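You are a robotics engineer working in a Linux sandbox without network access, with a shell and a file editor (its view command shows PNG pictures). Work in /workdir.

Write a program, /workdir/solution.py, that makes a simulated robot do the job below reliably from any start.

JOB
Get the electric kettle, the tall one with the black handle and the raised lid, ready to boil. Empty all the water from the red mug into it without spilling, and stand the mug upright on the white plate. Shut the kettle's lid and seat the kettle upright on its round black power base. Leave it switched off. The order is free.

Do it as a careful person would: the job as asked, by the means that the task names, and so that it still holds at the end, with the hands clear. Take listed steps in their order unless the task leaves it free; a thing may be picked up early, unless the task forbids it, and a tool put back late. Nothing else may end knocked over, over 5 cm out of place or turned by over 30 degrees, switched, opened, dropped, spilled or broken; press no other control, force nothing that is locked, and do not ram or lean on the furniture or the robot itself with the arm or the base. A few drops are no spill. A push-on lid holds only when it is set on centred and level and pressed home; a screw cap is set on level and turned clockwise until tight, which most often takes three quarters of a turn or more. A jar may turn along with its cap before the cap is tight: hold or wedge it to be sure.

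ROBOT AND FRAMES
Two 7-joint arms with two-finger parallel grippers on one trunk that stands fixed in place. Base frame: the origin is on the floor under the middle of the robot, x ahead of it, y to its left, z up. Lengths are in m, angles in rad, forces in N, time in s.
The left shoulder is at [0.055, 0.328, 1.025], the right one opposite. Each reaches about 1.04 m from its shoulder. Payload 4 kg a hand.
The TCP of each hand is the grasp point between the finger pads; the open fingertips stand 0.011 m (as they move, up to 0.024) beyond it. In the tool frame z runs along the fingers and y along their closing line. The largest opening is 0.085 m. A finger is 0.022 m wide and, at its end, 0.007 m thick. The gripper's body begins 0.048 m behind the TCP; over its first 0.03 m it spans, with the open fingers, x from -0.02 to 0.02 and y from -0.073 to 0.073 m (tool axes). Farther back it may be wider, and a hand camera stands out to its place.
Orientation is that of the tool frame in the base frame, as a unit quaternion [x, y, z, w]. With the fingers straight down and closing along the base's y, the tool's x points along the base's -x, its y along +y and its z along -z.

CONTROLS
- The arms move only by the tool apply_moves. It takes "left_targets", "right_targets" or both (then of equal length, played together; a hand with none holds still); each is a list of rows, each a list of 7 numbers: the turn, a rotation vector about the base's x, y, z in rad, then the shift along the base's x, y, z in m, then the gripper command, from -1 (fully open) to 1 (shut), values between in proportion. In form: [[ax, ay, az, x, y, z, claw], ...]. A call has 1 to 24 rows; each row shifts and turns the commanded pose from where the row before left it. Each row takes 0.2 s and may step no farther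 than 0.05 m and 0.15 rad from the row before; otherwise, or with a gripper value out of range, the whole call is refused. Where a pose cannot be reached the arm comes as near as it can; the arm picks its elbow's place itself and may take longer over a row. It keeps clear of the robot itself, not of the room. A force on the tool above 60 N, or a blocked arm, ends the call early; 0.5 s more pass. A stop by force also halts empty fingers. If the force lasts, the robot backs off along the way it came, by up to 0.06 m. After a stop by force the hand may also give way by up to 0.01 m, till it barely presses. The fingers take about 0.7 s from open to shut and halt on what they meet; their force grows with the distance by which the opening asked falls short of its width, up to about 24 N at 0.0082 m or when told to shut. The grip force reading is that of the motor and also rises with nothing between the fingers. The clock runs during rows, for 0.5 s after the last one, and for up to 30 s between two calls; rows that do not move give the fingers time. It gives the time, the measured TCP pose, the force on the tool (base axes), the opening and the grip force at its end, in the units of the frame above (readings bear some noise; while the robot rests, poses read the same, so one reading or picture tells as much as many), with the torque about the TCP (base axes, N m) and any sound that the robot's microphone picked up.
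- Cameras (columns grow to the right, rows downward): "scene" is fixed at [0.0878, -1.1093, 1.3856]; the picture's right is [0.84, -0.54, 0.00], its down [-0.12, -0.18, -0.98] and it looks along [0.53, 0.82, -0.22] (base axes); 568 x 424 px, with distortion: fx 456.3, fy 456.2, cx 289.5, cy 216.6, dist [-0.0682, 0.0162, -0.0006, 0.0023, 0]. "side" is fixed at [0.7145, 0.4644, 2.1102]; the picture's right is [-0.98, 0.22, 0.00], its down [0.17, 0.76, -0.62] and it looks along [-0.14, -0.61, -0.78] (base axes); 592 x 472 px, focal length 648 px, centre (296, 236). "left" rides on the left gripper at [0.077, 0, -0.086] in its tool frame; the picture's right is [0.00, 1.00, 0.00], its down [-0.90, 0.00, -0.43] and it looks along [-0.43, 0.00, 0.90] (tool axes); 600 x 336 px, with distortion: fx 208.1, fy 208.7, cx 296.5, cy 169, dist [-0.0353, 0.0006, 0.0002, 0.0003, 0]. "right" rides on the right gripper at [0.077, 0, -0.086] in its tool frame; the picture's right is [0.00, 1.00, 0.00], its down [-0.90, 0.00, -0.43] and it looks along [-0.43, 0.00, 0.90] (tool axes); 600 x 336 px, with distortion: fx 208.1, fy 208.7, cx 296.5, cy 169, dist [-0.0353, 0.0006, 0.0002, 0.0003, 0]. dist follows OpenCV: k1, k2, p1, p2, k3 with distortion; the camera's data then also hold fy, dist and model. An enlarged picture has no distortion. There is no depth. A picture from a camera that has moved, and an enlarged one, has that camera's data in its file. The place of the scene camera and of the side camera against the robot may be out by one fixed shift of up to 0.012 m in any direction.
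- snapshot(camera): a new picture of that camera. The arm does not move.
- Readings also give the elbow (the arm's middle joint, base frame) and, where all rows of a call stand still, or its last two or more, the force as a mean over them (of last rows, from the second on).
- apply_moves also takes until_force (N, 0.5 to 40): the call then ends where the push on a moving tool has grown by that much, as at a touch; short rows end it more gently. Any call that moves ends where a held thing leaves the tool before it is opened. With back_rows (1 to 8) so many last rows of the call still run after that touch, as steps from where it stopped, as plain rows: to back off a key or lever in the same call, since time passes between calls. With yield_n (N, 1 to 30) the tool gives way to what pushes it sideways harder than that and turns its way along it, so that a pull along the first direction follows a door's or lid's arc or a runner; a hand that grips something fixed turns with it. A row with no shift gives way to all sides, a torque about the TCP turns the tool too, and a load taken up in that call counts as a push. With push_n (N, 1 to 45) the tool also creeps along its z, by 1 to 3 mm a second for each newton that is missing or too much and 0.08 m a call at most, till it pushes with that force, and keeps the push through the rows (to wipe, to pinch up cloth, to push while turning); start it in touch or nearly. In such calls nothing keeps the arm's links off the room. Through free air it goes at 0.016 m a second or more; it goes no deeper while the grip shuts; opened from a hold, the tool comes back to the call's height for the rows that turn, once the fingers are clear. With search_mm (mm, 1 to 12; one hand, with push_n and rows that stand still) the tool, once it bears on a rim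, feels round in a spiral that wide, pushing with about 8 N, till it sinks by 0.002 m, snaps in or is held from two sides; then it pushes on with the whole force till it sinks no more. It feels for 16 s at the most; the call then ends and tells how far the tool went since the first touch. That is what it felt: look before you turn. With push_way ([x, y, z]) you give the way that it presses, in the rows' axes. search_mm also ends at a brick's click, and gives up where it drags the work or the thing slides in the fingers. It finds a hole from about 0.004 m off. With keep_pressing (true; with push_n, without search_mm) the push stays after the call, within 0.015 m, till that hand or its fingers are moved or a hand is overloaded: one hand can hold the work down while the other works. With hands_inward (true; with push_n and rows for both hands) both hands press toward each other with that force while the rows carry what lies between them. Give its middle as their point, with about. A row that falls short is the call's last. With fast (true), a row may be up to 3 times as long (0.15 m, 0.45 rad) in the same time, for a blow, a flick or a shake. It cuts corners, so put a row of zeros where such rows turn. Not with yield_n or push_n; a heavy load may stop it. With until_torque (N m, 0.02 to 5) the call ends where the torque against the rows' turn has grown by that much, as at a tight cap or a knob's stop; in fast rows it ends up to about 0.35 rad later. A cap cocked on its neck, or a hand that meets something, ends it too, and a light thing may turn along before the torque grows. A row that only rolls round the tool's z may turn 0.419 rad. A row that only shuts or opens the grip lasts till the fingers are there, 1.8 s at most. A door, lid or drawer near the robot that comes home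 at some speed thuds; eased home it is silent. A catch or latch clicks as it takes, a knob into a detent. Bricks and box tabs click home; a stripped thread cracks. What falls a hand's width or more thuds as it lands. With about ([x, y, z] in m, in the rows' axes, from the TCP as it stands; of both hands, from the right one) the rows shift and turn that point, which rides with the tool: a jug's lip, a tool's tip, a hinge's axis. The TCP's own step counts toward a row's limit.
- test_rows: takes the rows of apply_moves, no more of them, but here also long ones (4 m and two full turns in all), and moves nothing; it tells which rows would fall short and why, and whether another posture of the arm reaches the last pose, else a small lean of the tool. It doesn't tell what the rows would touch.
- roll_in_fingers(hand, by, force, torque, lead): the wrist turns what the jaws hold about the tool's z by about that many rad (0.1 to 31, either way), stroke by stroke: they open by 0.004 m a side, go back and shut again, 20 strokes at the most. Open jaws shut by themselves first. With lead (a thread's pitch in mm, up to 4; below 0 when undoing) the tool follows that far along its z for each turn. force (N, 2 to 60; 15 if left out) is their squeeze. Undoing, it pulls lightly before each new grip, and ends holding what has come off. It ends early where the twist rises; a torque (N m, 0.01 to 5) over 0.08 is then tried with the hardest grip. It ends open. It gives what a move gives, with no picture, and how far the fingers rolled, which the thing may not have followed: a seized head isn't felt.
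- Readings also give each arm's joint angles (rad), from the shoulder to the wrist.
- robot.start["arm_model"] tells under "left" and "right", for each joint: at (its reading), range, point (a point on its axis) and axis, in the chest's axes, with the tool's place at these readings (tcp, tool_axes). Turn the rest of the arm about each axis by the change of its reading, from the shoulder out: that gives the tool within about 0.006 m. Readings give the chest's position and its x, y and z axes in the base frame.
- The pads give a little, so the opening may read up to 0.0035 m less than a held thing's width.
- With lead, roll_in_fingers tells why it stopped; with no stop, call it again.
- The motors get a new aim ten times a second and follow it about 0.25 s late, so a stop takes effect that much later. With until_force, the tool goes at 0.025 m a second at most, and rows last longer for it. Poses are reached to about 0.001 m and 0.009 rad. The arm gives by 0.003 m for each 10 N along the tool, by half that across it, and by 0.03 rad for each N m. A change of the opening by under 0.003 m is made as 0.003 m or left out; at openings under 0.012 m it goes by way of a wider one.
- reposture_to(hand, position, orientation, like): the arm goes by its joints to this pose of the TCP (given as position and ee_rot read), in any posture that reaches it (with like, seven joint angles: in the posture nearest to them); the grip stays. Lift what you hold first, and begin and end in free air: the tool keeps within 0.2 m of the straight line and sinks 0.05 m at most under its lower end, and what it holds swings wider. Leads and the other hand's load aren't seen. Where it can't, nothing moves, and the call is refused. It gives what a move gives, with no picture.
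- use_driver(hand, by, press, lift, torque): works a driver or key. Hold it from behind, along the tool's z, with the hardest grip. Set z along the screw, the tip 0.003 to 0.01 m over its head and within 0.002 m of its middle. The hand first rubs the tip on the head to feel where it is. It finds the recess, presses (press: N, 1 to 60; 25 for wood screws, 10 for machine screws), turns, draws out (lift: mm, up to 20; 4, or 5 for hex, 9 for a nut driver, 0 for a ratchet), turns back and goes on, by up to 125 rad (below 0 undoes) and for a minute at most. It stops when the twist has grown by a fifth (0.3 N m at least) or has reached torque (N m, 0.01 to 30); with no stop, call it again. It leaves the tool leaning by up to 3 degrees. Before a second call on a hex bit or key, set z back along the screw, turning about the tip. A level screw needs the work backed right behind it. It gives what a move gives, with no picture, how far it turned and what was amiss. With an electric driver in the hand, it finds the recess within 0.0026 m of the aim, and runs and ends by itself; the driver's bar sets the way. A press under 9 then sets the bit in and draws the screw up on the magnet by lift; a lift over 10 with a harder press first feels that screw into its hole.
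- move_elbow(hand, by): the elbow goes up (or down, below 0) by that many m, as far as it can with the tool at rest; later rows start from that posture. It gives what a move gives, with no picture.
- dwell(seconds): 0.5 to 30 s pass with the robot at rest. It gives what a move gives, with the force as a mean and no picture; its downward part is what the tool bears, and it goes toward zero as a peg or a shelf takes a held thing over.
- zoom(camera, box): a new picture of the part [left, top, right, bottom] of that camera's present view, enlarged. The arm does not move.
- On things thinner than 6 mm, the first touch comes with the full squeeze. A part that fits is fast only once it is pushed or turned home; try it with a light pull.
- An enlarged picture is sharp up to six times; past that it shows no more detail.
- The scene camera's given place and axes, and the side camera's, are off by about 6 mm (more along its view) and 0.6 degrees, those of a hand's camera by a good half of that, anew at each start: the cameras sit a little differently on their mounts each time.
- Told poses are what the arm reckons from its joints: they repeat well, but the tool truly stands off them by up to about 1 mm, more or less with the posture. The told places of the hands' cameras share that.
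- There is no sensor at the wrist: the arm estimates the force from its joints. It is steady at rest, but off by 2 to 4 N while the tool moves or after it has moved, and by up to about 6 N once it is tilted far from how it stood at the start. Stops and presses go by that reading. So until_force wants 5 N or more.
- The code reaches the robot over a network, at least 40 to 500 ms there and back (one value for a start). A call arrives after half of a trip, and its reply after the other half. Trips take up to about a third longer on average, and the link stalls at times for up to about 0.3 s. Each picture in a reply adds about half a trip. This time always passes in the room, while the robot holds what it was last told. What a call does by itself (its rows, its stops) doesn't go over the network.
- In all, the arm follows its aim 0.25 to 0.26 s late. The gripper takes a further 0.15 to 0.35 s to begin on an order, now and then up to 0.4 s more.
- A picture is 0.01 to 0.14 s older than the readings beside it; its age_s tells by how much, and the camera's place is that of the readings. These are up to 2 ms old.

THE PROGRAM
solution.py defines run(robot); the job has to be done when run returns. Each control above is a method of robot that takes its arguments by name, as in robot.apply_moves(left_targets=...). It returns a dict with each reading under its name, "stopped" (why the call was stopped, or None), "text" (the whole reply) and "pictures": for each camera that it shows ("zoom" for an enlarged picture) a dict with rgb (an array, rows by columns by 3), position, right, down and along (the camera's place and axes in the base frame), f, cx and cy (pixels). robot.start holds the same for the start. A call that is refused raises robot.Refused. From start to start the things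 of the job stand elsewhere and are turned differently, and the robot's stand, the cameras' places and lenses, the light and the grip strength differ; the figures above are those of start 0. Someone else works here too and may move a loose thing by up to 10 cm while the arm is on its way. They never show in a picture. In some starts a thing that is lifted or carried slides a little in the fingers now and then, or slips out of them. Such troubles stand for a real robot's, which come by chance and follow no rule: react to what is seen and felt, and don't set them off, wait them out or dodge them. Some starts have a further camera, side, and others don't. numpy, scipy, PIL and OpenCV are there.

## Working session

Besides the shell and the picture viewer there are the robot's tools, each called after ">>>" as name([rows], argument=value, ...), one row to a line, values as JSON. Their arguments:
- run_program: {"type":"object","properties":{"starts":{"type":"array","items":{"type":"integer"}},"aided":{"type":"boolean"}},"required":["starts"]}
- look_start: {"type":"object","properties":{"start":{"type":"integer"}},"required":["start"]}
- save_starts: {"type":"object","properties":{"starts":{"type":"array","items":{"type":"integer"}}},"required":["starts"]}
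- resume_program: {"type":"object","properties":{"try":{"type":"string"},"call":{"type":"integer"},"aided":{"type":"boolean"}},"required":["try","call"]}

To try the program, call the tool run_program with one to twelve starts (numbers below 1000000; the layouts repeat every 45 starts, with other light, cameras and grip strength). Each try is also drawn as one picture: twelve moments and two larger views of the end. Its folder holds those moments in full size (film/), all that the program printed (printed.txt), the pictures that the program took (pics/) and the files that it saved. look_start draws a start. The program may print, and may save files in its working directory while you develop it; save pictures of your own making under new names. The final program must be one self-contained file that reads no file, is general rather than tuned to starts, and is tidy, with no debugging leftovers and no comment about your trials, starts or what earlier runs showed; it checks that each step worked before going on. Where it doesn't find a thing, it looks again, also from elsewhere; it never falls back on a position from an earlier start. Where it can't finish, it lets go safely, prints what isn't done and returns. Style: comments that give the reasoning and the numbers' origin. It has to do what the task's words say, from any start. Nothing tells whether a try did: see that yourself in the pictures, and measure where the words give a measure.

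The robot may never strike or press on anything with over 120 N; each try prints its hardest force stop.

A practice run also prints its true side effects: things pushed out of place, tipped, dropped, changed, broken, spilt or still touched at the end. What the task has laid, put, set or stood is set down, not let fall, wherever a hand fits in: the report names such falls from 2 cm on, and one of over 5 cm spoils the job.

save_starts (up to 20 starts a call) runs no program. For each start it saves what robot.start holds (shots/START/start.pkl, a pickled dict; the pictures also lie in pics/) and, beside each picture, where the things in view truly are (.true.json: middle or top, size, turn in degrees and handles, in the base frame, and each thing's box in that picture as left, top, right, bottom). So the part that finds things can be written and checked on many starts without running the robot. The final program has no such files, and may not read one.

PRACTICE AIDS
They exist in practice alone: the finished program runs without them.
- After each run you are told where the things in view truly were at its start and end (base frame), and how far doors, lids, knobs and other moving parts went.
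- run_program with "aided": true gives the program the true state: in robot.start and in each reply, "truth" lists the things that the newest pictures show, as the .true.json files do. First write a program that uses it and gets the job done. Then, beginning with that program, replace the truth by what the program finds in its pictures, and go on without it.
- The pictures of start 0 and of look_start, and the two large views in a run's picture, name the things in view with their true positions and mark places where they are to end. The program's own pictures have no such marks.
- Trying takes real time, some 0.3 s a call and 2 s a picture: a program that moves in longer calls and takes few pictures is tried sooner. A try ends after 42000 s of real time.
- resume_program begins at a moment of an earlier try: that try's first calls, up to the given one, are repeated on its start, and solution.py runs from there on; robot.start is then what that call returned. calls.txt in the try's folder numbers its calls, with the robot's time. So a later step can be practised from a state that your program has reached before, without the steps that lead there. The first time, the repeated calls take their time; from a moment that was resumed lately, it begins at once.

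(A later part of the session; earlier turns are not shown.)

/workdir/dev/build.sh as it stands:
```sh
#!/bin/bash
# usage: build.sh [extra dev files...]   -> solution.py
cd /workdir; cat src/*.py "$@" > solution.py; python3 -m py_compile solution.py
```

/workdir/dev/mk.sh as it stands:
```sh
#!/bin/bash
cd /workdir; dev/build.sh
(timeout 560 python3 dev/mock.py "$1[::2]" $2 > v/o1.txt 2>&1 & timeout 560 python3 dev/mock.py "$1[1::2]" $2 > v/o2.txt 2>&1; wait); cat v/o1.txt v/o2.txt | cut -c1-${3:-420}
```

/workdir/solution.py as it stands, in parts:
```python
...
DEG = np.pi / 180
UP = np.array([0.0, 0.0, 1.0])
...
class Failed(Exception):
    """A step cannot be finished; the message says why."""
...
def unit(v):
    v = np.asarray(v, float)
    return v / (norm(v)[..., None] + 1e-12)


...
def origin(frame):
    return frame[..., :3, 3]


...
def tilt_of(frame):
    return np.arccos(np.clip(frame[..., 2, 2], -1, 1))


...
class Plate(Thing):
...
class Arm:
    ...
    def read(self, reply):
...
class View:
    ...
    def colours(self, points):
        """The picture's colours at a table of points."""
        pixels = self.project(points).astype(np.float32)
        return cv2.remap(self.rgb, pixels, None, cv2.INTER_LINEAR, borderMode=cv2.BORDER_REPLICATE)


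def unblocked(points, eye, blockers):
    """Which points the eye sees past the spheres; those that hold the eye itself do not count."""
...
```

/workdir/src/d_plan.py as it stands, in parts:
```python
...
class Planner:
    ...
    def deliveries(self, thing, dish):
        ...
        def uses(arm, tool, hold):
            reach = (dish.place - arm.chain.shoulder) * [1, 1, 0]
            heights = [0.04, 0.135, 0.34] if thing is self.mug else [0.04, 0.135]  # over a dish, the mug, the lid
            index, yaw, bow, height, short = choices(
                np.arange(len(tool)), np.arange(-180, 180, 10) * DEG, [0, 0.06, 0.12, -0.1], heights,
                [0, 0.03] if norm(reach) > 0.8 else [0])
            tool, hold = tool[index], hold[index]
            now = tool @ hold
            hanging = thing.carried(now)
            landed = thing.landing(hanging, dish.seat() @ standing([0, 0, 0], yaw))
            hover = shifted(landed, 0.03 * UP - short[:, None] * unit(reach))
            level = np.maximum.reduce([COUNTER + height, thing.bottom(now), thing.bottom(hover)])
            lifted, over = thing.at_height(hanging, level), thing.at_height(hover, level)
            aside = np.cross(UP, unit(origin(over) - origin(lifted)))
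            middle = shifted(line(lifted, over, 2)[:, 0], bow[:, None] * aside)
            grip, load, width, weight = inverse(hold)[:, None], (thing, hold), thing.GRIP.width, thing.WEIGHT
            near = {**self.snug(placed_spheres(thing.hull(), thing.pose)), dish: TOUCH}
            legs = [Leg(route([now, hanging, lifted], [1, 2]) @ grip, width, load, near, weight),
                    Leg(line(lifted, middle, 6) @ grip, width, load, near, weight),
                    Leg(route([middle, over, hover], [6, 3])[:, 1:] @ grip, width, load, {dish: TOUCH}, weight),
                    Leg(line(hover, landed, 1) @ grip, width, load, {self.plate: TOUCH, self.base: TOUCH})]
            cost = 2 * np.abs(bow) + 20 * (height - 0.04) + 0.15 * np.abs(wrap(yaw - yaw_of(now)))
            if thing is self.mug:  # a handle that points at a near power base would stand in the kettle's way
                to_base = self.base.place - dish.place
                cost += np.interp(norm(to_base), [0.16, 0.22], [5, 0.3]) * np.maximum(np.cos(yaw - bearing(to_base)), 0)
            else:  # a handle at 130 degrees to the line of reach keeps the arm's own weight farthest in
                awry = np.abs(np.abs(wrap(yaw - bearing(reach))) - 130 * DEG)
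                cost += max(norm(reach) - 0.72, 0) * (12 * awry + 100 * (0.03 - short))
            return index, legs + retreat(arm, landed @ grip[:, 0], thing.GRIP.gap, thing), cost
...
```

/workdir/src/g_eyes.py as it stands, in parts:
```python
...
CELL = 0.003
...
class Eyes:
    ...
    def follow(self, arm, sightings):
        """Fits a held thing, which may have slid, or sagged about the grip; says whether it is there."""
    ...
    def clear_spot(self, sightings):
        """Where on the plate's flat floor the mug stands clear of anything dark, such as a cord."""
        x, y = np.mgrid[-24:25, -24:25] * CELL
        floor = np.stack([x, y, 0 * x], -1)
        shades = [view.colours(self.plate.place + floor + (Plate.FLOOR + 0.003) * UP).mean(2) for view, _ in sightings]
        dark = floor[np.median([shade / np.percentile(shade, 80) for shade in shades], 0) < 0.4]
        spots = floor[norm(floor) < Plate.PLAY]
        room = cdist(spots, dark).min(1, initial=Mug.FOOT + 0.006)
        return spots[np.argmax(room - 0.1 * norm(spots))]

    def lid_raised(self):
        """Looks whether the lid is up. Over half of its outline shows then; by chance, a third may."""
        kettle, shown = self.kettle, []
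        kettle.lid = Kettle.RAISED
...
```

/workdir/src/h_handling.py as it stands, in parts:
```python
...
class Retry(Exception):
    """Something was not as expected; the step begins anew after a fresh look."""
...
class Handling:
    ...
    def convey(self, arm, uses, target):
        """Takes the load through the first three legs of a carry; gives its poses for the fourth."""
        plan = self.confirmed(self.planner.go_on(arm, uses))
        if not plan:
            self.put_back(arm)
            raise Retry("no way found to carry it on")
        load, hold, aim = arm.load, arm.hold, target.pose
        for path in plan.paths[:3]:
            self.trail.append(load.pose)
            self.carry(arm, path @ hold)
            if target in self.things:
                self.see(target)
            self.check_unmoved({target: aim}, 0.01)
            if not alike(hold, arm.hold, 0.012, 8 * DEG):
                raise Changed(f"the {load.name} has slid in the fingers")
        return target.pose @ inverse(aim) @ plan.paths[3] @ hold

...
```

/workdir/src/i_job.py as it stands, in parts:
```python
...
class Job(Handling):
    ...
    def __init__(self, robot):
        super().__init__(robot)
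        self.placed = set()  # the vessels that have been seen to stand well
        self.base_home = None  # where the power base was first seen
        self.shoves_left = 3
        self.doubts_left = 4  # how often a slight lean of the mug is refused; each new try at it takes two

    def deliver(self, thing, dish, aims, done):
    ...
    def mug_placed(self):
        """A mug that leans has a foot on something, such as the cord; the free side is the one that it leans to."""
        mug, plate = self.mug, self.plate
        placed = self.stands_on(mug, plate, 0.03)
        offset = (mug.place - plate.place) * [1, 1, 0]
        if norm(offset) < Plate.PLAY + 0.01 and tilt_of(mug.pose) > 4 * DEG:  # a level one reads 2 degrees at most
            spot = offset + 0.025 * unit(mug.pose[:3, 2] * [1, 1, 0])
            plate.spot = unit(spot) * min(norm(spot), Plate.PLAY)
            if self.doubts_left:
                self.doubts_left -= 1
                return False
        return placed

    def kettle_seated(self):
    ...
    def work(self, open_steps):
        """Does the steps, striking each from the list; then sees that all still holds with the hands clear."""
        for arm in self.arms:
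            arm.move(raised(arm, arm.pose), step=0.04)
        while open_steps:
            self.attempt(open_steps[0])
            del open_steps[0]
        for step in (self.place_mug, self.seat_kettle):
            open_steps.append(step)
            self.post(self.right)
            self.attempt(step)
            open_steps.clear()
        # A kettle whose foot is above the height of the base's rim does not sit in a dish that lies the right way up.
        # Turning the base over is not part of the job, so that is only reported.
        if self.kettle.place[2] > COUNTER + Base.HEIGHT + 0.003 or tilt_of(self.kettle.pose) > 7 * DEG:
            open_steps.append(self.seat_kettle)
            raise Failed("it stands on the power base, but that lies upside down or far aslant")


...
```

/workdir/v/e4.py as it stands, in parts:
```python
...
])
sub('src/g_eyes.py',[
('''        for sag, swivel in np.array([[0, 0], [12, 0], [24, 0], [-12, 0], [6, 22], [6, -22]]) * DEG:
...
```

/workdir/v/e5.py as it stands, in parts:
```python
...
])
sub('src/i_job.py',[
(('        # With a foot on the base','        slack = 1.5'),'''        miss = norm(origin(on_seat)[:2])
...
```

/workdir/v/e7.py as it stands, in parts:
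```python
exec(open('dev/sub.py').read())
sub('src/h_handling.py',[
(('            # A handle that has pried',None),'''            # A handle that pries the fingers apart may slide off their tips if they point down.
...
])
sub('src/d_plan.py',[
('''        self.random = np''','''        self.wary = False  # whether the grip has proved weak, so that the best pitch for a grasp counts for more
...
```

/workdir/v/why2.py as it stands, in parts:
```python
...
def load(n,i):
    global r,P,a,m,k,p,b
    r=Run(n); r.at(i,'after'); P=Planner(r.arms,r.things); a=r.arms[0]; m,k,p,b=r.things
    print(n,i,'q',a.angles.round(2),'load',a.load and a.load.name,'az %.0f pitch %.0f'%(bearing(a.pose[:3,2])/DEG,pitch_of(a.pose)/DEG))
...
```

```bash
cd /workdir; python3 - <<'EOF'
def sub(f,a,b):
    s=open(f).read(); assert s.count(a)==1,(f,a,s.count(a)); open(f,'w').write(s.replace(a,b))
sub('src/g_eyes.py','''        """Where on the plate's flat floor the mug stands clear of anything dark, such as a cord."""
        x, y = np.mgrid[-24:25, -24:25] * CELL
        floor = np.stack([x, y, 0 * x], -1)
        shades = [view.colours(self.plate.place + floor + (Plate.FLOOR + 0.003) * UP).mean(2) for view, _ in sightings]
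        dark = floor[np.median([shade / np.percentile(shade, 80) for shade in shades], 0) < 0.4]
''','''        """Where on the plate's flat floor the mug stands clear of anything dark, such as a cord.

        That may arch high over the plate, so it is looked for in the steepest view.
        """
        view = max((view for view, _ in sightings), key=lambda view: unit(origin(view.pose) - self.plate.place)[2])
        x, y = np.mgrid[-24:25, -24:25] * CELL
        floor = np.stack([x, y, 0 * x], -1)
        points = self.plate.place + floor + Plate.FLOOR * UP
        shade = view.colours(points).mean(2)
        shown = unblocked(points.reshape(-1, 3), origin(view.pose), view.blockers).reshape(shade.shape)
        dark = floor[shown & (shade < 0.4 * np.percentile(shade, 80))]
''')
sub('src/d_plan.py','''            heights = [0.04, 0.135, 0.34] if thing is self.mug else [0.04, 0.135]  # over a dish, the mug, the lid
''','''            heights = [0.04, 0.135, 0.34] if thing is self.mug else [0.04, 0.135]  # over a dish, the mug, the lid
            if dish is self.plate and dish.spot.any():  # the mug is to come down beside something on the plate
                del heights[0]
''')
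sub('src/h_handling.py','''        for path in plan.paths[:3]:
            self.trail.append(load.pose)
''','''        for path in plan.paths[:3]:
            # Past a nearly straight wrist the robot may be in another posture than planned, and drop its elbow.
            if arm.chain.follow(arm.angles[None], path[None])[1][0] <= 0:
                raise Retry("the arm cannot go on as planned")
            self.trail.append(load.pose)
''')
sub('src/i_job.py','''        self.doubts_left = 4  # how often a slight lean of the mug is refused; each new try at it takes two
''','''        self.doubts_left = 4  # how often a leaning mug is refused before the job goes on; a new try takes two
''')
sub('src/i_job.py','''            if self.doubts_left:
                self.doubts_left -= 1
                return False
        return placed
''','''            self.doubts_left -= 1
            return self.doubts_left < 0
        return placed
''')
sub('src/i_job.py','''            open_steps.clear()
''','''            open_steps.clear()
        reasons = []
        if tilt_of(self.mug.pose) > 7 * DEG:
            open_steps.append(self.place_mug)
            reasons.append("the mug leans on something that lies on the plate")
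''')
sub('src/i_job.py','''            raise Failed("it stands on the power base, but that lies upside down or far aslant")
''','''            reasons.append("the kettle stands on the power base, but that lies upside down or far aslant")
        if reasons:
            raise Failed("; ".join(reasons))
''')
EOF
awk 'length>120{print FILENAME":"FNR}' src/*.py; sed -n '/def work/,/^def run/p' src/i_job.py; sed -n 1,200p dev/mock.py
```

```text
    def work(self, open_steps):
        """Does the steps, striking each from the list; then sees that all still holds with the hands clear."""
        for arm in self.arms:
            arm.move(raised(arm, arm.pose), step=0.04)
        while open_steps:
            self.attempt(open_steps[0])
            del open_steps[0]
        for step in (self.place_mug, self.seat_kettle):
            open_steps.append(step)
            self.post(self.right)
            self.attempt(step)
            open_steps.clear()
        reasons = []
        if tilt_of(self.mug.pose) > 7 * DEG:
            open_steps.append(self.place_mug)
            reasons.append("the mug leans on something that lies on the plate")
        # A kettle whose foot is above the height of the base's rim does not sit in a dish that lies the right way up.
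        # Turning the base over is not part of the job, so that is only reported.
        if self.kettle.place[2] > COUNTER + Base.HEIGHT + 0.003 or tilt_of(self.kettle.pose) > 7 * DEG:
            open_steps.append(self.seat_kettle)
            reasons.append("the kettle stands on the power base, but that lies upside down or far aslant")
        if reasons:
            raise Failed("; ".join(reasons))


def run(robot):
import sys,pickle,time,glob,os,traceback
os.environ.setdefault('OMP_NUM_THREADS','1'); os.environ.setdefault('OPENBLAS_NUM_THREADS','1')
sys.path.insert(0,'/workdir/dev')
exec(compile(''.join(open(f).read() for f in sorted(glob.glob('/workdir/src/*.py'))),'/workdir/solution.py','exec'))
from lay import layout
np.set_printoptions(precision=3,suppress=True,linewidth=170)
class Refused(Exception): pass
class Mock:
    Refused=Refused
    def __init__(s,n,seed=0,jit=0,move=False):
        s.start=pickle.load(open(f'/workdir/shots/{n}/start.pkl','rb')); s.rng=np.random.default_rng(seed*100+n); L=layout(n)
        s.T=m,k,p,b=Mug(),Kettle(),Plate(),Base(); s.m,s.k,s.p,s.b=s.T
        m.pose=standing(L['M'],L['my']+(s.rng.uniform(-3.2,3.2) if jit else 0)); k.pose=standing(L['K'],L['ky']+(s.rng.uniform(-3.2,3.2) if jit else 0)); p.pose=standing([*L['P'][:2],.92]); b.pose=standing([*L['B'][:2],.92])
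        if jit:
            while s.clash(m) or s.clash(k): m.pose=standing(L['M'],s.rng.uniform(-3.2,3.2)); k.pose=standing(L['K'],s.rng.uniform(-3.2,3.2))
        s.A={x:Arm(s,x) for x in('right','left')}; s.t=0; s.log=[]; s.held={}; s.press=0; s.latched=False; s.poured=0; s.hits={}; s.move=move; s.calls=0; s.rep=0; s.tq=0; s.ez=2; s.L=L
    def clash(s,t,room=.004):
        h=placed_spheres(t.hull(),t.pose) if t.HANDLE is not None else spheres(t.place+circle(t.RADIUS-.005,.01,24),.005)
        return any((o.distance(h[:,:3])-h[:,3]).min()<room for o in s.T if o is not t)
    def reply(s,text='',stopped=None):
        r=dict(text=text,stopped=stopped,time=s.t); s.calls+=1
        for x,a in s.A.items():
            r.update({x+'_position':origin(a.pose),x+'_ee_rot':Rotation.from_matrix(a.pose[:3,:3]).as_quat(),x+'_joint angles':a.angles,x+'_ft_force':[0,0,s.press-(s.held[x][0].WEIGHT if x in s.held and s.held[x][0].bottom(s.held[x][0].pose)>s.floor(s.held[x][0])+.001 else 0)],x+'_finger_gap':a.gap})
        return r
    def floor(s,t):
        for d in (s.p,s.b):
            if norm((t.place-d.place)[:2])<d.RADIUS-.02: return origin(d.seat())[2]
        return COUNTER
    def check(s,x):
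        a=s.A[x]; s.ez=min(s.ez,a.chain.links(a.angles)[4,2]); h=a.hull(); ld=s.held.get(x)
        for t in s.T:
            if ld and ld[0] is t: continue
            d=(t.distance(h[:,:3])-h[:,3]).min()
            if d<-.002 and not (t is s.k and a.gap<.002): s.hit('hand-'+t.name,d)
            if ld:
                g=placed_spheres(ld[0].hull(),ld[0].pose); d=(t.distance(g[:,:3])-g[:,3]).min()
                if d<-.001 and not (t in(s.p,s.b) and s.floor(ld[0])>COUNTER): s.hit(ld[0].name+'-'+t.name,d)
    def hit(s,w,d): w=w+'@'+s.stage; s.hits[w]=min(s.hits.get(w,0),round(d*1000))
    def disturb(s):
        t=s.T[s.rng.integers(4)]
        if any(h[0] is t for h in s.held.values()) or (t is s.p and s.floor(s.m)>COUNTER) or (t is s.b and s.floor(s.k)>COUNTER): return
        old=t.pose; o=s.L['o']
        for _ in range(50):
            t.pose=shifted(old,s.rng.uniform(.04,.1)*heading(s.rng.uniform(0,6.3)))
            if not s.clash(t,.01) and o[0]-.15+t.RADIUS*.8<t.place[0]<o[0]+.44-t.RADIUS and s.floor(t)==(COUNTER if t.HANDLE is not None else s.floor(t)) and all((t.distance(a.hull()[:,:3])-a.hull()[:,3]).min()>.05 for a in s.A.values()):
                s.move=False; s.log.append('MOVED '+t.name); return
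        t.pose=old
    def apply_moves(s,until_force=None,**k):
        (key,rows),=k.items(); x=key.split('_')[0]; a=s.A[x]; cmd=a.pose; text=''; s.t+=.7; assert 1<=len(rows)<=24
        if s.move and s.t>25 and s.rng.random()<.06: s.disturb()
        for r in rows:
            r=np.array(r); assert norm(r[:3])<=.15 and norm(r[3:6])<=.05,r
            s.t+=max(.2,norm(r[3:6])/.025 if until_force else 0); new=shifted(turned(cmd,origin(cmd),r[:3]),r[3:6]); gap=(1-r[6])/2*OPEN
            tip=apply(new,np.array([[0,0,fingertip(0)]]))[0]
            if a.gap<.002 and s.k.lid>.5 and s.k.distance(tip[None])[0]<.004 and tip[2]>1.15: s.k.lid=3*DEG
            if a.gap<.002 and s.b.overlaps(s.p) and s.b.distance(tip[None])[0]<.012: s.b.pose=standing(s.p.place+.181*unit(s.b.place-s.p.place)); s.log.append('SHOVED')
            knob=apply(s.k.pose@s.k.lid_frame(),Kettle.KNOB[None])[0]
            if a.gap<.002 and s.k.lid<.5 and norm((tip-knob)[:2])<.015 and tip[2]<knob[2]+.004 and r[5]<0:
                if until_force: return s.reply('','force')
                s.press+=4
                if s.press>20 and not s.latched: s.latched=True; text+='\nheard: click'; s.k.lid=0
                continue
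            if r[5]>0: s.press=0
            cmd=new; q,e=a.chain.solve(a.angles[None],cmd,8); a.angles=q[0]; a.pose=cmd if e[0]<.004 else a.chain.forward(q)[0][0]
            if x not in s.held and gap<a.gap-.003 and gap<.001:
                for t in (s.m,s.k):
                    if to_polyline(apply(inverse(t.pose),origin(a.pose)[None]),t.HANDLE)[0]<.014: s.held[x]=[t,inverse(a.pose)@t.pose,s.rng.uniform(2,20 if t is s.m else 7)*DEG,0]; a.gap=t.GRIP.width if t is s.m or abs((a.pose[:3,1])[2])>.25 else .026
                if x not in s.held and norm((origin(a.pose)-s.m.place)[:2])<.01 and a.pose[2,3]<1.02: s.held[x]=[s.m,inverse(a.pose)@s.m.pose,0,0]; a.gap=.078
            if x in s.held and gap>a.gap:
                t=s.held.pop(x)[0]; fall=t.bottom(t.pose)-s.floor(t)
                if fall>.004 or tilt_of(t.pose)>.1: s.log.append('FALL %s %.3f %.0f'%(t.name,fall,tilt_of(t.pose)/DEG))
                t.pose=standing([*t.place[:2],s.floor(t)],yaw_of(t.pose))
            if x not in s.held: a.gap=gap
            else:
                H=s.held[x]; t=H[0]
                if t is s.k and a.gap>.03:
                    if len(H)<5: H+=[0,np.array([s.rng.uniform(-14,-8),0,s.rng.uniform(11,15)])*DEG*np.sign(H[1][2,1])/50]
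                    while H[4]<50 and np.sign(H[1][2,1])*(a.pose@H[1])[2,1]>(.015+.0004*H[4]): H[4]+=1; H[1]=H[1]@turned(np.eye(4),t.GRIP.place,H[5])
                def at(sag):
                    f=a.pose@H[1]; return turned(f,origin(a.pose),-sag*f[:3,1])
                while H[3]<H[2] and t.bottom(at(H[3]+.005))>s.floor(t): H[3]+=.005
                while H[3]>0 and t.bottom(at(H[3]))<s.floor(t) and tilt_of(at(H[3]-.005))<tilt_of(at(H[3])): H[3]-=.005
                t.pose=at(H[3])
                if t is s.k and t.bottom(t.pose)>s.floor(t)+.005: s.tq=max(s.tq,a.chain.strain(a.angles[None],17,apply(t.pose,np.array([[.01,0,.08]])))[0])
                if t is s.m:
                    lip=apply(t.pose,circle(.039,.095,36)); lip=lip[lip[:,2].argmin()]; over=norm((lip-s.k.place)[:2])
                    if tilt_of(t.pose)>max(s.poured,25*DEG):
                        s.poured=tilt_of(t.pose)
                        if over>.035: s.log.append('SPILL %.3f %.0f'%(over,s.poured/DEG))
                if t.bottom(t.pose)<s.floor(t)-.002:
                    if until_force: return s.reply('','force')
                    s.hit('floor',t.bottom(t.pose)-s.floor(t))
            s.check(x)
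        return s.reply(text)
    def dwell(s,seconds): s.t+=seconds; return s.reply()
    def test_rows(s,**k):
        (key,rows),=k.items(); a=s.A[key.split('_')[0]]; cmd=a.pose; P=[]; assert len(rows)<=24
        for r in rows: cmd=shifted(turned(cmd,origin(cmd),r[:3]),r[3:6]); P.append(cmd)
        q=a.angles[None]
        for g in P:
            q,e=a.chain.solve(q,g,12)
            if e[0]>.004: return s.reply('would fall short')
        return s.reply()
    def reposture_to(s,hand,position,orientation,like):
        a=s.A[hand]; g=pose(position,Rotation.from_quat(orientation).as_rotvec()); q,e=a.chain.solve(np.array(like)[None],g,30); s.t+=8; s.rep+=1
        if e[0]>.004: raise Refused()
        a.angles,a.pose=q[0],g; return s.reply()
class Eyes:
    def __init__(s,robot,arms,things): s.r,s.arms,s.things=robot,arms,things; s.hands={a:a for a in arms}
    def hunt(s,t): pass
    def glance(s,c): s.r.t+=3
    def calibrate(s): s.r.t+=8
    def identify(s,t): return s.look(t)
    def look(s,t,spin=False):
        T=s.r.T[s.things.index(t)]; t.pose=shifted(T.pose,s.r.rng.normal(size=3)*[.0007,.0007,0]); s.r.t+=1.5
        for a in s.arms:
            if a.load is t: a.hold=inverse(a.pose)@t.pose
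        return True
    def lid_raised(s): s.things[1].lid=Kettle.RAISED if s.r.k.lid>.5 else 0; return s.things[1].lid>0
def wrapped(cls,name,r):
    f=getattr(cls,name)
    def g(s,*a,**k):
        old=R.stage; R.stage=name
        if name=='swivel': y=yaw_of(a[0].pose)
        try:
            out=f(s,*a,**k)
            if name=='swivel': R.log.append('%s:%s %d>%d'%(a[1][0].arm.side[0],a[0].name[:3],y/DEG,yaw_of(a[0].pose)/DEG))
            if name=='arranged': R.log.append('c%.1f'%out[0].cost if out else 'c-')
            return out
        finally: R.stage=old
    setattr(cls,name,g)
for n in ('swivel','arranged','take','lift','convey','set_down','release','back_out','rise','travel','empty_mug','shut_lid','put_back'): wrapped(Job,n,None)
_go=Planner.go_on
def go_on(s,arm,uses):
    p=_go(s,arm,uses); R.log.append('g%.1f'%p[0].cost if p else 'g-'); return p
Planner.go_on=go_on
_init=Retry.__init__
Retry.__init__=lambda s,m:(R.log.append('RETRY(%s)'%m),_init(s,m))[1]
if __name__=='__main__':
  seed=int(sys.argv[2]) if len(sys.argv)>2 else 0
  for n in eval(sys.argv[1]):
    R=Mock(n,seed,jit=seed>0,move=seed>1); R.stage=''; t0=time.time(); my,ky=yaw_of(R.m.pose)/DEG,yaw_of(R.k.pose)/DEG
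    import io,contextlib; o=io.StringIO()
    try:
        with contextlib.redirect_stdout(o): run(R)
    except Exception: print(traceback.format_exc()[-700:])
    ok=R.latched and R.poured>100*DEG and norm((R.m.place-R.p.place)[:2])<.03 and norm((R.k.place-R.b.place)[:2])<.008
    print('%2d %s m%d k%d t%.0f+%.0f rep%d d%.2f tq%.2f ez%.2f'%(n,'ok ' if ok else 'BAD',my,ky,R.t,time.time()-t0,R.rep,norm((R.b.place-R.A['right'].chain.shoulder)[:2]),R.tq,R.ez),' '.join(R.log),R.hits or '','' if ok else o.getvalue().strip(),flush=True)
```

```bash
cd /workdir; dev/mk.sh "list(range(45))" 0 200; cp old/solution_run033.py solution.py
```

```text
 0 ok  m126 k-170 t387+69 rep6 d0.80 tq0.88 ez1.27 r:ket -170>109 r:mug 126>-49 c2.0 g0.7 g1.1 c0.9 c0.2 c1.8 g0.7  
 2 ok  m-28 k153 t305+24 rep4 d0.68 tq0.83 ez1.28 c1.6 g1.1 g3.2 c0.7 c0.2 c3.2 g2.3  
 4 ok  m-84 k23 t377+43 rep4 d0.73 tq0.94 ez1.19 r:mug -84>-50 c2.5 g1.6 g1.4 c1.1 c0.2 l:ket 23>79 c1.2 g0.3  
 6 ok  m-6 k19 t380+45 rep4 d0.76 tq0.97 ez1.30 r:mug -6>-50 c2.9 g1.6 g1.8 c1.2 c0.2 l:ket 19>80 c2.1 g1.6  
 8 ok  m-138 k5 t494+98 rep7 d0.86 tq1.02 ez1.14 r:mug -138>-49 c4.9 g2.2 g- RETRY(no way found to carry it on) c2.9 g2.6 c2.0 c0.6 l:ket 5>70 r:ket 70>-180 c3.0 g1.8  
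10 ok  m25 k13 t377+43 rep3 d0.75 tq0.96 ez1.30 r:mug 25>-50 c1.5 g0.5 g1.3 c2.3 c0.2 l:ket 13>80 c1.7 g1.1  
12 ok  m15 k159 t338+45 rep5 d0.77 tq0.86 ez1.27 r:mug 15>-49 c2.1 g1.1 g1.0 c0.6 c0.2 c2.1 g1.3  
14 ok  m147 k159 t378+72 rep4 d0.90 tq1.07 ez1.18 r:mug 147>-49 c2.4 g1.3 g0.9 c0.6 c0.2 r:ket 159>140 c6.2 g5.0  
16 ok  m108 k124 t336+41 rep4 d0.76 tq0.91 ez1.26 r:mug 108>-49 c2.0 g1.0 g1.2 c0.9 c0.2 c2.7 g1.5  
18 ok  m49 k9 t426+54 rep5 d0.78 tq0.87 ez1.24 r:mug 49>-49 c2.6 g1.8 g0.5 c2.5 c0.2 l:ket 9>80 r:ket 80>179 c1.1 g0.6  
20 ok  m70 k-7 t291+13 rep2 d0.71 tq0.95 ez1.31 c1.3 g0.9 g0.8 c1.3 c0.2 c1.8 g1.2  
 1 ok  m-165 k-167 t326+46 rep3 d0.65 tq0.79 ez1.34 r:mug -165>-50 c3.2 g1.7 g1.8 c0.6 c0.2 c1.5 g0.3  
 3 ok  m-19 k162 t301+21 rep4 d0.71 tq0.90 ez1.31 c2.9 g1.6 g1.3 c0.6 c0.2 c1.2 g0.2  
 5 ok  m-86 k80 t328+34 rep3 d0.88 tq1.06 ez1.20 r:mug -86>-50 c1.0 g0.1 g0.4 c1.4 c0.2 c4.6 g4.3  
 7 ok  m-141 k73 t322+34 rep2 d0.67 tq0.92 ez1.33 r:mug -141>-49 c2.5 g0.2 g1.3 c1.4 c0.2 c0.2 g0.0  
 9 ok  m3 k-105 t381+75 rep6 d0.74 tq0.95 ez1.35 l:ket -105>-180 r:mug 3>-50 c2.7 g1.5 g0.7 c0.5 c0.2 c1.1 g0.7  
11 ok  m-121 k113 t335+18 rep5 d0.77 tq0.89 ez1.27 r:mug -121>-50 c1.4 g0.6 g1.2 c1.0 c0.2 c1.3 g0.6  
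13 ok  m-95 k-94 t381+53 rep5 d0.65 tq0.80 ez1.34 l:ket -94>169 r:mug -95>-50 c2.2 g1.7 g1.7 c0.6 c0.2 c1.7 g0.5  
15 ok  m89 k123 t339+39 rep4 d0.70 tq0.80 ez1.31 r:mug 89>-50 c2.5 g0.8 g1.7 c0.9 c0.2 c1.4 g0.2  
17 ok  m-62 k140 t325+30 rep2 d0.80 tq0.92 ez1.26 c2.6 g2.0 g1.3 c0.8 c0.2 r:ket 140>180 c1.0 g0.8  
19 ok  m-5 k-45 t333+45 rep2 d0.87 tq1.04 ez1.26 r:mug -5>-180 c2.9 g1.5 g2.6 c0.8 c0.2 c2.2 g1.5  
21 ok  m175 k-83 t324+42 rep2 d0.88 tq1.03 ez1.18 r:ket -83>-29 c3.2 g1.5 g1.7 c1.1 c0.2 c2.7 g1.9  
23 ok  m129 k-106 t377+80 rep4 d0.75 tq0.81 ez1.25 l:ket -106>-180 r:mug 129>179 c3.8 g2.5 g1.3 c0.5 c0.2 c0.9 g0.5  
25 ok  m88 k-88 t294+29 rep3 d0.74 tq0.90 ez1.35 c3.2 g1.6 g7.7 c0.5 c0.2 c2.0 g0.9  
```

```bash
cd /workdir; md5sum solution.py; (timeout 570 python3 dev/mock.py "[22,24,26,28,30,32,34,36,38,40]" 0 > v/o1.txt 2>&1 & timeout 570 python3 dev/mock.py "[27,29,31,33,35,37,39,41,43,42,44]" 0 > v/o2.txt 2>&1; wait); cat v/o1.txt v/o2.txt | cut -c1-220
```

```text
56c5f7d589980d39e9653a1bb24007b7  solution.py
22 ok  m78 k78 t336+12 rep4 d0.84 tq1.00 ez1.26 r:mug 78>-49 c1.4 g0.5 g0.5 c1.5 c0.2 c2.6 g1.4  
24 ok  m103 k29 t390+27 rep4 d0.79 tq0.89 ez1.30 r:mug 103>-49 c1.5 g0.6 g2.1 c1.1 c0.2 l:ket 29>79 c2.1 g0.7  
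26 ok  m42 k-87 t299+17 rep4 d0.73 tq0.90 ez1.30 c3.6 g2.1 g7.1 c0.6 c0.2 c1.8 g0.6  
28 ok  m19 k74 t382+23 rep4 d0.86 tq1.06 ez1.26 r:mug 19>-49 c1.3 g0.4 g0.5 c0.6 c0.3 l:ket 74>139 c2.5 g2.1  
30 ok  m-99 k-9 t387+20 rep6 d0.83 tq0.97 ez1.24 r:mug -99>179 c2.0 g1.3 g0.5 c2.8 c0.4 r:ket -9>-69 c1.9 g0.5  
32 ok  m-89 k-174 t323+16 rep3 d0.75 tq0.79 ez1.27 r:mug -89>-50 c2.5 g2.2 g0.9 c0.6 c0.4 c1.7 g0.4  
34 ok  m-15 k138 t335+18 rep3 d0.88 tq1.05 ez1.26 l:mug -15>-50 c1.3 g0.7 g0.9 c0.6 c0.4 c2.5 g1.6  
36 ok  m131 k-119 t348+19 rep5 d0.78 tq0.90 ez1.23 r:ket -119>-29 c2.8 g1.7 g1.8 c1.2 c0.4 c2.1 g1.0  
38 ok  m-174 k-101 t383+35 rep4 d0.66 tq0.82 ez1.35 l:ket -101>170 r:mug -174>-49 c1.8 g1.4 g0.9 c0.6 c0.2 c1.2 g0.2  
40 ok  m-82 k-24 t340+16 rep3 d0.83 tq1.03 ez1.24 r:mug -82>-180 c2.1 g2.3 g0.7 c1.3 c0.2 c3.1 g1.5  
27 ok  m102 k172 t338+23 rep4 d0.67 tq0.85 ez1.35 r:mug 102>-49 c2.0 g1.5 g1.6 c0.6 c0.2 c0.7 g0.2  
29 ok  m65 k-15 t302+18 rep5 d0.76 tq0.92 ez1.23 c2.2 g1.8 g1.0 c1.3 c0.2 c2.6 g1.2  
31 ok  m-13 k-96 t407+28 rep3 d0.84 tq0.92 ez1.22 r:ket -96>-30 r:mug -13>-180 c2.6 g1.4 g0.8 c1.2 c0.4 r:ket -30>-70 c1.5 g0.7  
33 ok  m50 k-173 t338+31 rep3 d0.76 tq0.81 ez1.30 r:mug 50>-49 c3.2 g1.7 g1.9 c0.3 c0.5 c1.0 g0.3  
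35 ok  m34 k88 t322+22 rep3 d0.79 tq0.87 ez1.28 r:mug 34>-50 c1.8 g0.4 g1.5 c1.1 c0.3 c2.1 g0.8  
37 ok  m94 k96 t460+25 rep6 d0.84 tq1.00 ez1.26 c2.1 g0.9 r:ket 59>159 c2.3 g1.7 g- RETRY(no way found to carry it on) c7.4 g6.5 c0.7 c0.2 c2.3 g0.7  
39 ok  m-89 k-89 t499+96 rep6 d0.70 tq0.95 ez1.21 r:ket -89>-10 r:ket -10>10 l:ket 10>59 r:mug -89>-50 c2.8 g0.8 g1.4 c0.7 c0.2 l:ket 59>79 c1.0 g0.5  
41 ok  m19 k-180 t372+43 rep4 d0.88 tq1.06 ez1.25 r:ket -180>109 r:mug 19>-50 c1.9 g0.6 g0.7 c0.8 c0.4 c3.2 g2.4  
43 ok  m8 k166 t325+24 rep4 d0.81 tq0.91 ez1.27 r:mug 8>-49 c2.1 g1.1 g1.2 c0.6 c0.2 c2.0 g0.4  
42 ok  m-162 k39 t372+35 rep3 d0.74 tq0.91 ez1.21 r:mug -162>-50 c2.2 g0.5 g0.8 c0.8 c0.2 l:ket 39>79 c1.4 g0.6  
44 ok  m-89 k46 t384+20 rep5 d0.76 tq0.96 ez1.23 r:mug -89>-50 c1.5 g0.5 g1.3 c0.9 c0.2 l:ket 46>80 c1.7 g1.2  
```

```bash
cd /workdir; dev/build.sh; md5sum solution.py; wc -l solution.py; awk 'length>120{print "long",FNR}' solution.py; grep -n -i "truth\|open(\|pickle\|start [0-9]\|trial\|debug\|layout\|earlier run\|print(" solution.py; python3 - <<'EOF'
import ast,re,collections
s=open('solution.py').read(); t=ast.parse(s)
names=set()
for n in ast.walk(t):
    if isinstance(n,(ast.FunctionDef,ast.ClassDef)): names.add(n.name)
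    if isinstance(n,ast.Name) and isinstance(n.ctx,ast.Store): names.add(n.id)
    if isinstance(n,ast.Attribute) and isinstance(n.ctx,ast.Store): names.add(n.attr)
    if isinstance(n,ast.alias): names.add(n.asname or n.name)
w=collections.Counter(re.findall(r'\w+',s)); print('used once:',[n for n in names if w[n]<2])
EOF
diff old/solution_run033.py solution.py; ls runs | sed 's/.*start//' | sort -n | uniq | tr '\n' ' '
```

```text
24ec9bd026034eb30534aa8236d6dbe0  solution.py
2084 solution.py
2079:        print("Done: mug emptied and on the plate, lid shut, kettle on its base.")
2081:        print(f"Not done: {', '.join(step.__name__.replace('_', ' ') for step in open_steps)} ({reason}).")
used once: []
359a360
>     PLAY = 0.03  # this far from the middle the mug's foot is still on the flat floor
959a961,962
>             if dish is self.plate and dish.spot.any():  # the mug is to come down beside something on the plate
>                 del heights[0]
1353c1356,1357
<         so it keeps its pose unless another one is clearly better.
---
>         so it keeps its pose unless another one is clearly better. A kettle that stands clear of the
>         worktop at the base's place is itself proof of the base, however little of that shows.
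1358c1362,1364
<         if dish is self.base and norm(origin(under_kettle) - dish.place) < 0.018:
---
>         propped = self.kettle.place[2] > COUNTER + Base.FLOOR / 2
>         covered = dish is self.base and propped and norm(origin(under_kettle) - dish.place) < 0.018
>         if covered:
1363c1369
<         return max(kept, moved)
---
>         return 1 if covered else max(kept, moved)
1411c1417,1421
<         """Where on the plate's flat floor the mug stands clear of anything dark, such as a cord."""
---
>         """Where on the plate's flat floor the mug stands clear of anything dark, such as a cord.
> 
>         That may arch high over the plate, so it is looked for in the steepest view.
>         """
>         view = max((view for view, _ in sightings), key=lambda view: unit(origin(view.pose) - self.plate.place)[2])
1414,1416c1424,1428
<         shades = [view.colours(self.plate.place + floor + (Plate.FLOOR + 0.003) * UP).mean(2) for view, _ in sightings]
<         dark = floor[np.median([shade / np.percentile(shade, 80) for shade in shades], 0) < 0.4]
<         spots = floor[norm(floor) < 0.03]
---
>         points = self.plate.place + floor + Plate.FLOOR * UP
>         shade = view.colours(points).mean(2)
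>         shown = unblocked(points.reshape(-1, 3), origin(view.pose), view.blockers).reshape(shade.shape)
>         dark = floor[shown & (shade < 0.4 * np.percentile(shade, 80))]
>         spots = floor[norm(floor) < Plate.PLAY]
1673a1686,1688
>             # Past a nearly straight wrist the robot may be in another posture than planned, and drop its elbow.
>             if arm.chain.follow(arm.angles[None], path[None])[1][0] <= 0:
>                 raise Retry("the arm cannot go on as planned")
1865a1881
>         self.doubts_left = 4  # how often a leaning mug is refused before the job goes on; a new try takes two
1963c1979,1988
<         return self.stands_on(self.mug, self.plate, 0.03)
---
>         """A mug that leans has a foot on something, such as the cord; the free side is the one that it leans to."""
>         mug, plate = self.mug, self.plate
>         placed = self.stands_on(mug, plate, 0.03)
>         offset = (mug.place - plate.place) * [1, 1, 0]
>         if norm(offset) < Plate.PLAY + 0.01 and tilt_of(mug.pose) > 4 * DEG:  # a level one reads 2 degrees at most
>             spot = offset + 0.025 * unit(mug.pose[:3, 2] * [1, 1, 0])
>             plate.spot = unit(spot) * min(norm(spot), Plate.PLAY)
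>             self.doubts_left -= 1
>             return self.doubts_left < 0
>         return placed
2035a2061,2064
>         reasons = []
>         if tilt_of(self.mug.pose) > 7 * DEG:
>             open_steps.append(self.place_mug)
>             reasons.append("the mug leans on something that lies on the plate")
2040c2069,2071
<             raise Failed("it stands on the power base, but that lies upside down or far aslant")
---
>             reasons.append("the kettle stands on the power base, but that lies upside down or far aslant")
>         if reasons:
>             raise Failed("; ".join(reasons))
0 1 2 3 4 5 6 7 8 9 10 11 12 13 14 15 16 17 18 19 20 21 23 24 25 26 27 28 29 30 31 34 35 36 37 38 39 41 42 44 46 81 91 136 453 501 551 601 647 697 744 794 842 888 935 985 1080 1127 1174 1220 1268 1315 1371 1423 1474 1528 70925 92442 100279 142514 177346 202020 217039 249490 252884 288582 354256 385296 402598 406364 428732 434468 452128 517760 577062 669783 676100 712286 743613 775103 793255 797364 801828 810457 818260 825300 843971 876958 916312 922592 922736 966361 
```

```bash
cd /workdir; cp solution.py old/solution_run036.py; cp -r src old/src_run036; python3 -c "
import random
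r=random.SystemRandom()
print([45*r.randrange(100,22000)+l for l in (1,8,21,24,1,30,32,34,1,36,37,39)])" | tee v/next.txt; df -h /workdir | tail -1
```

```text
[957691, 816398, 649011, 610179, 680806, 307605, 868757, 712789, 268651, 568386, 557992, 218244]
/dev/vda        252G   19G   64G  23% /
```

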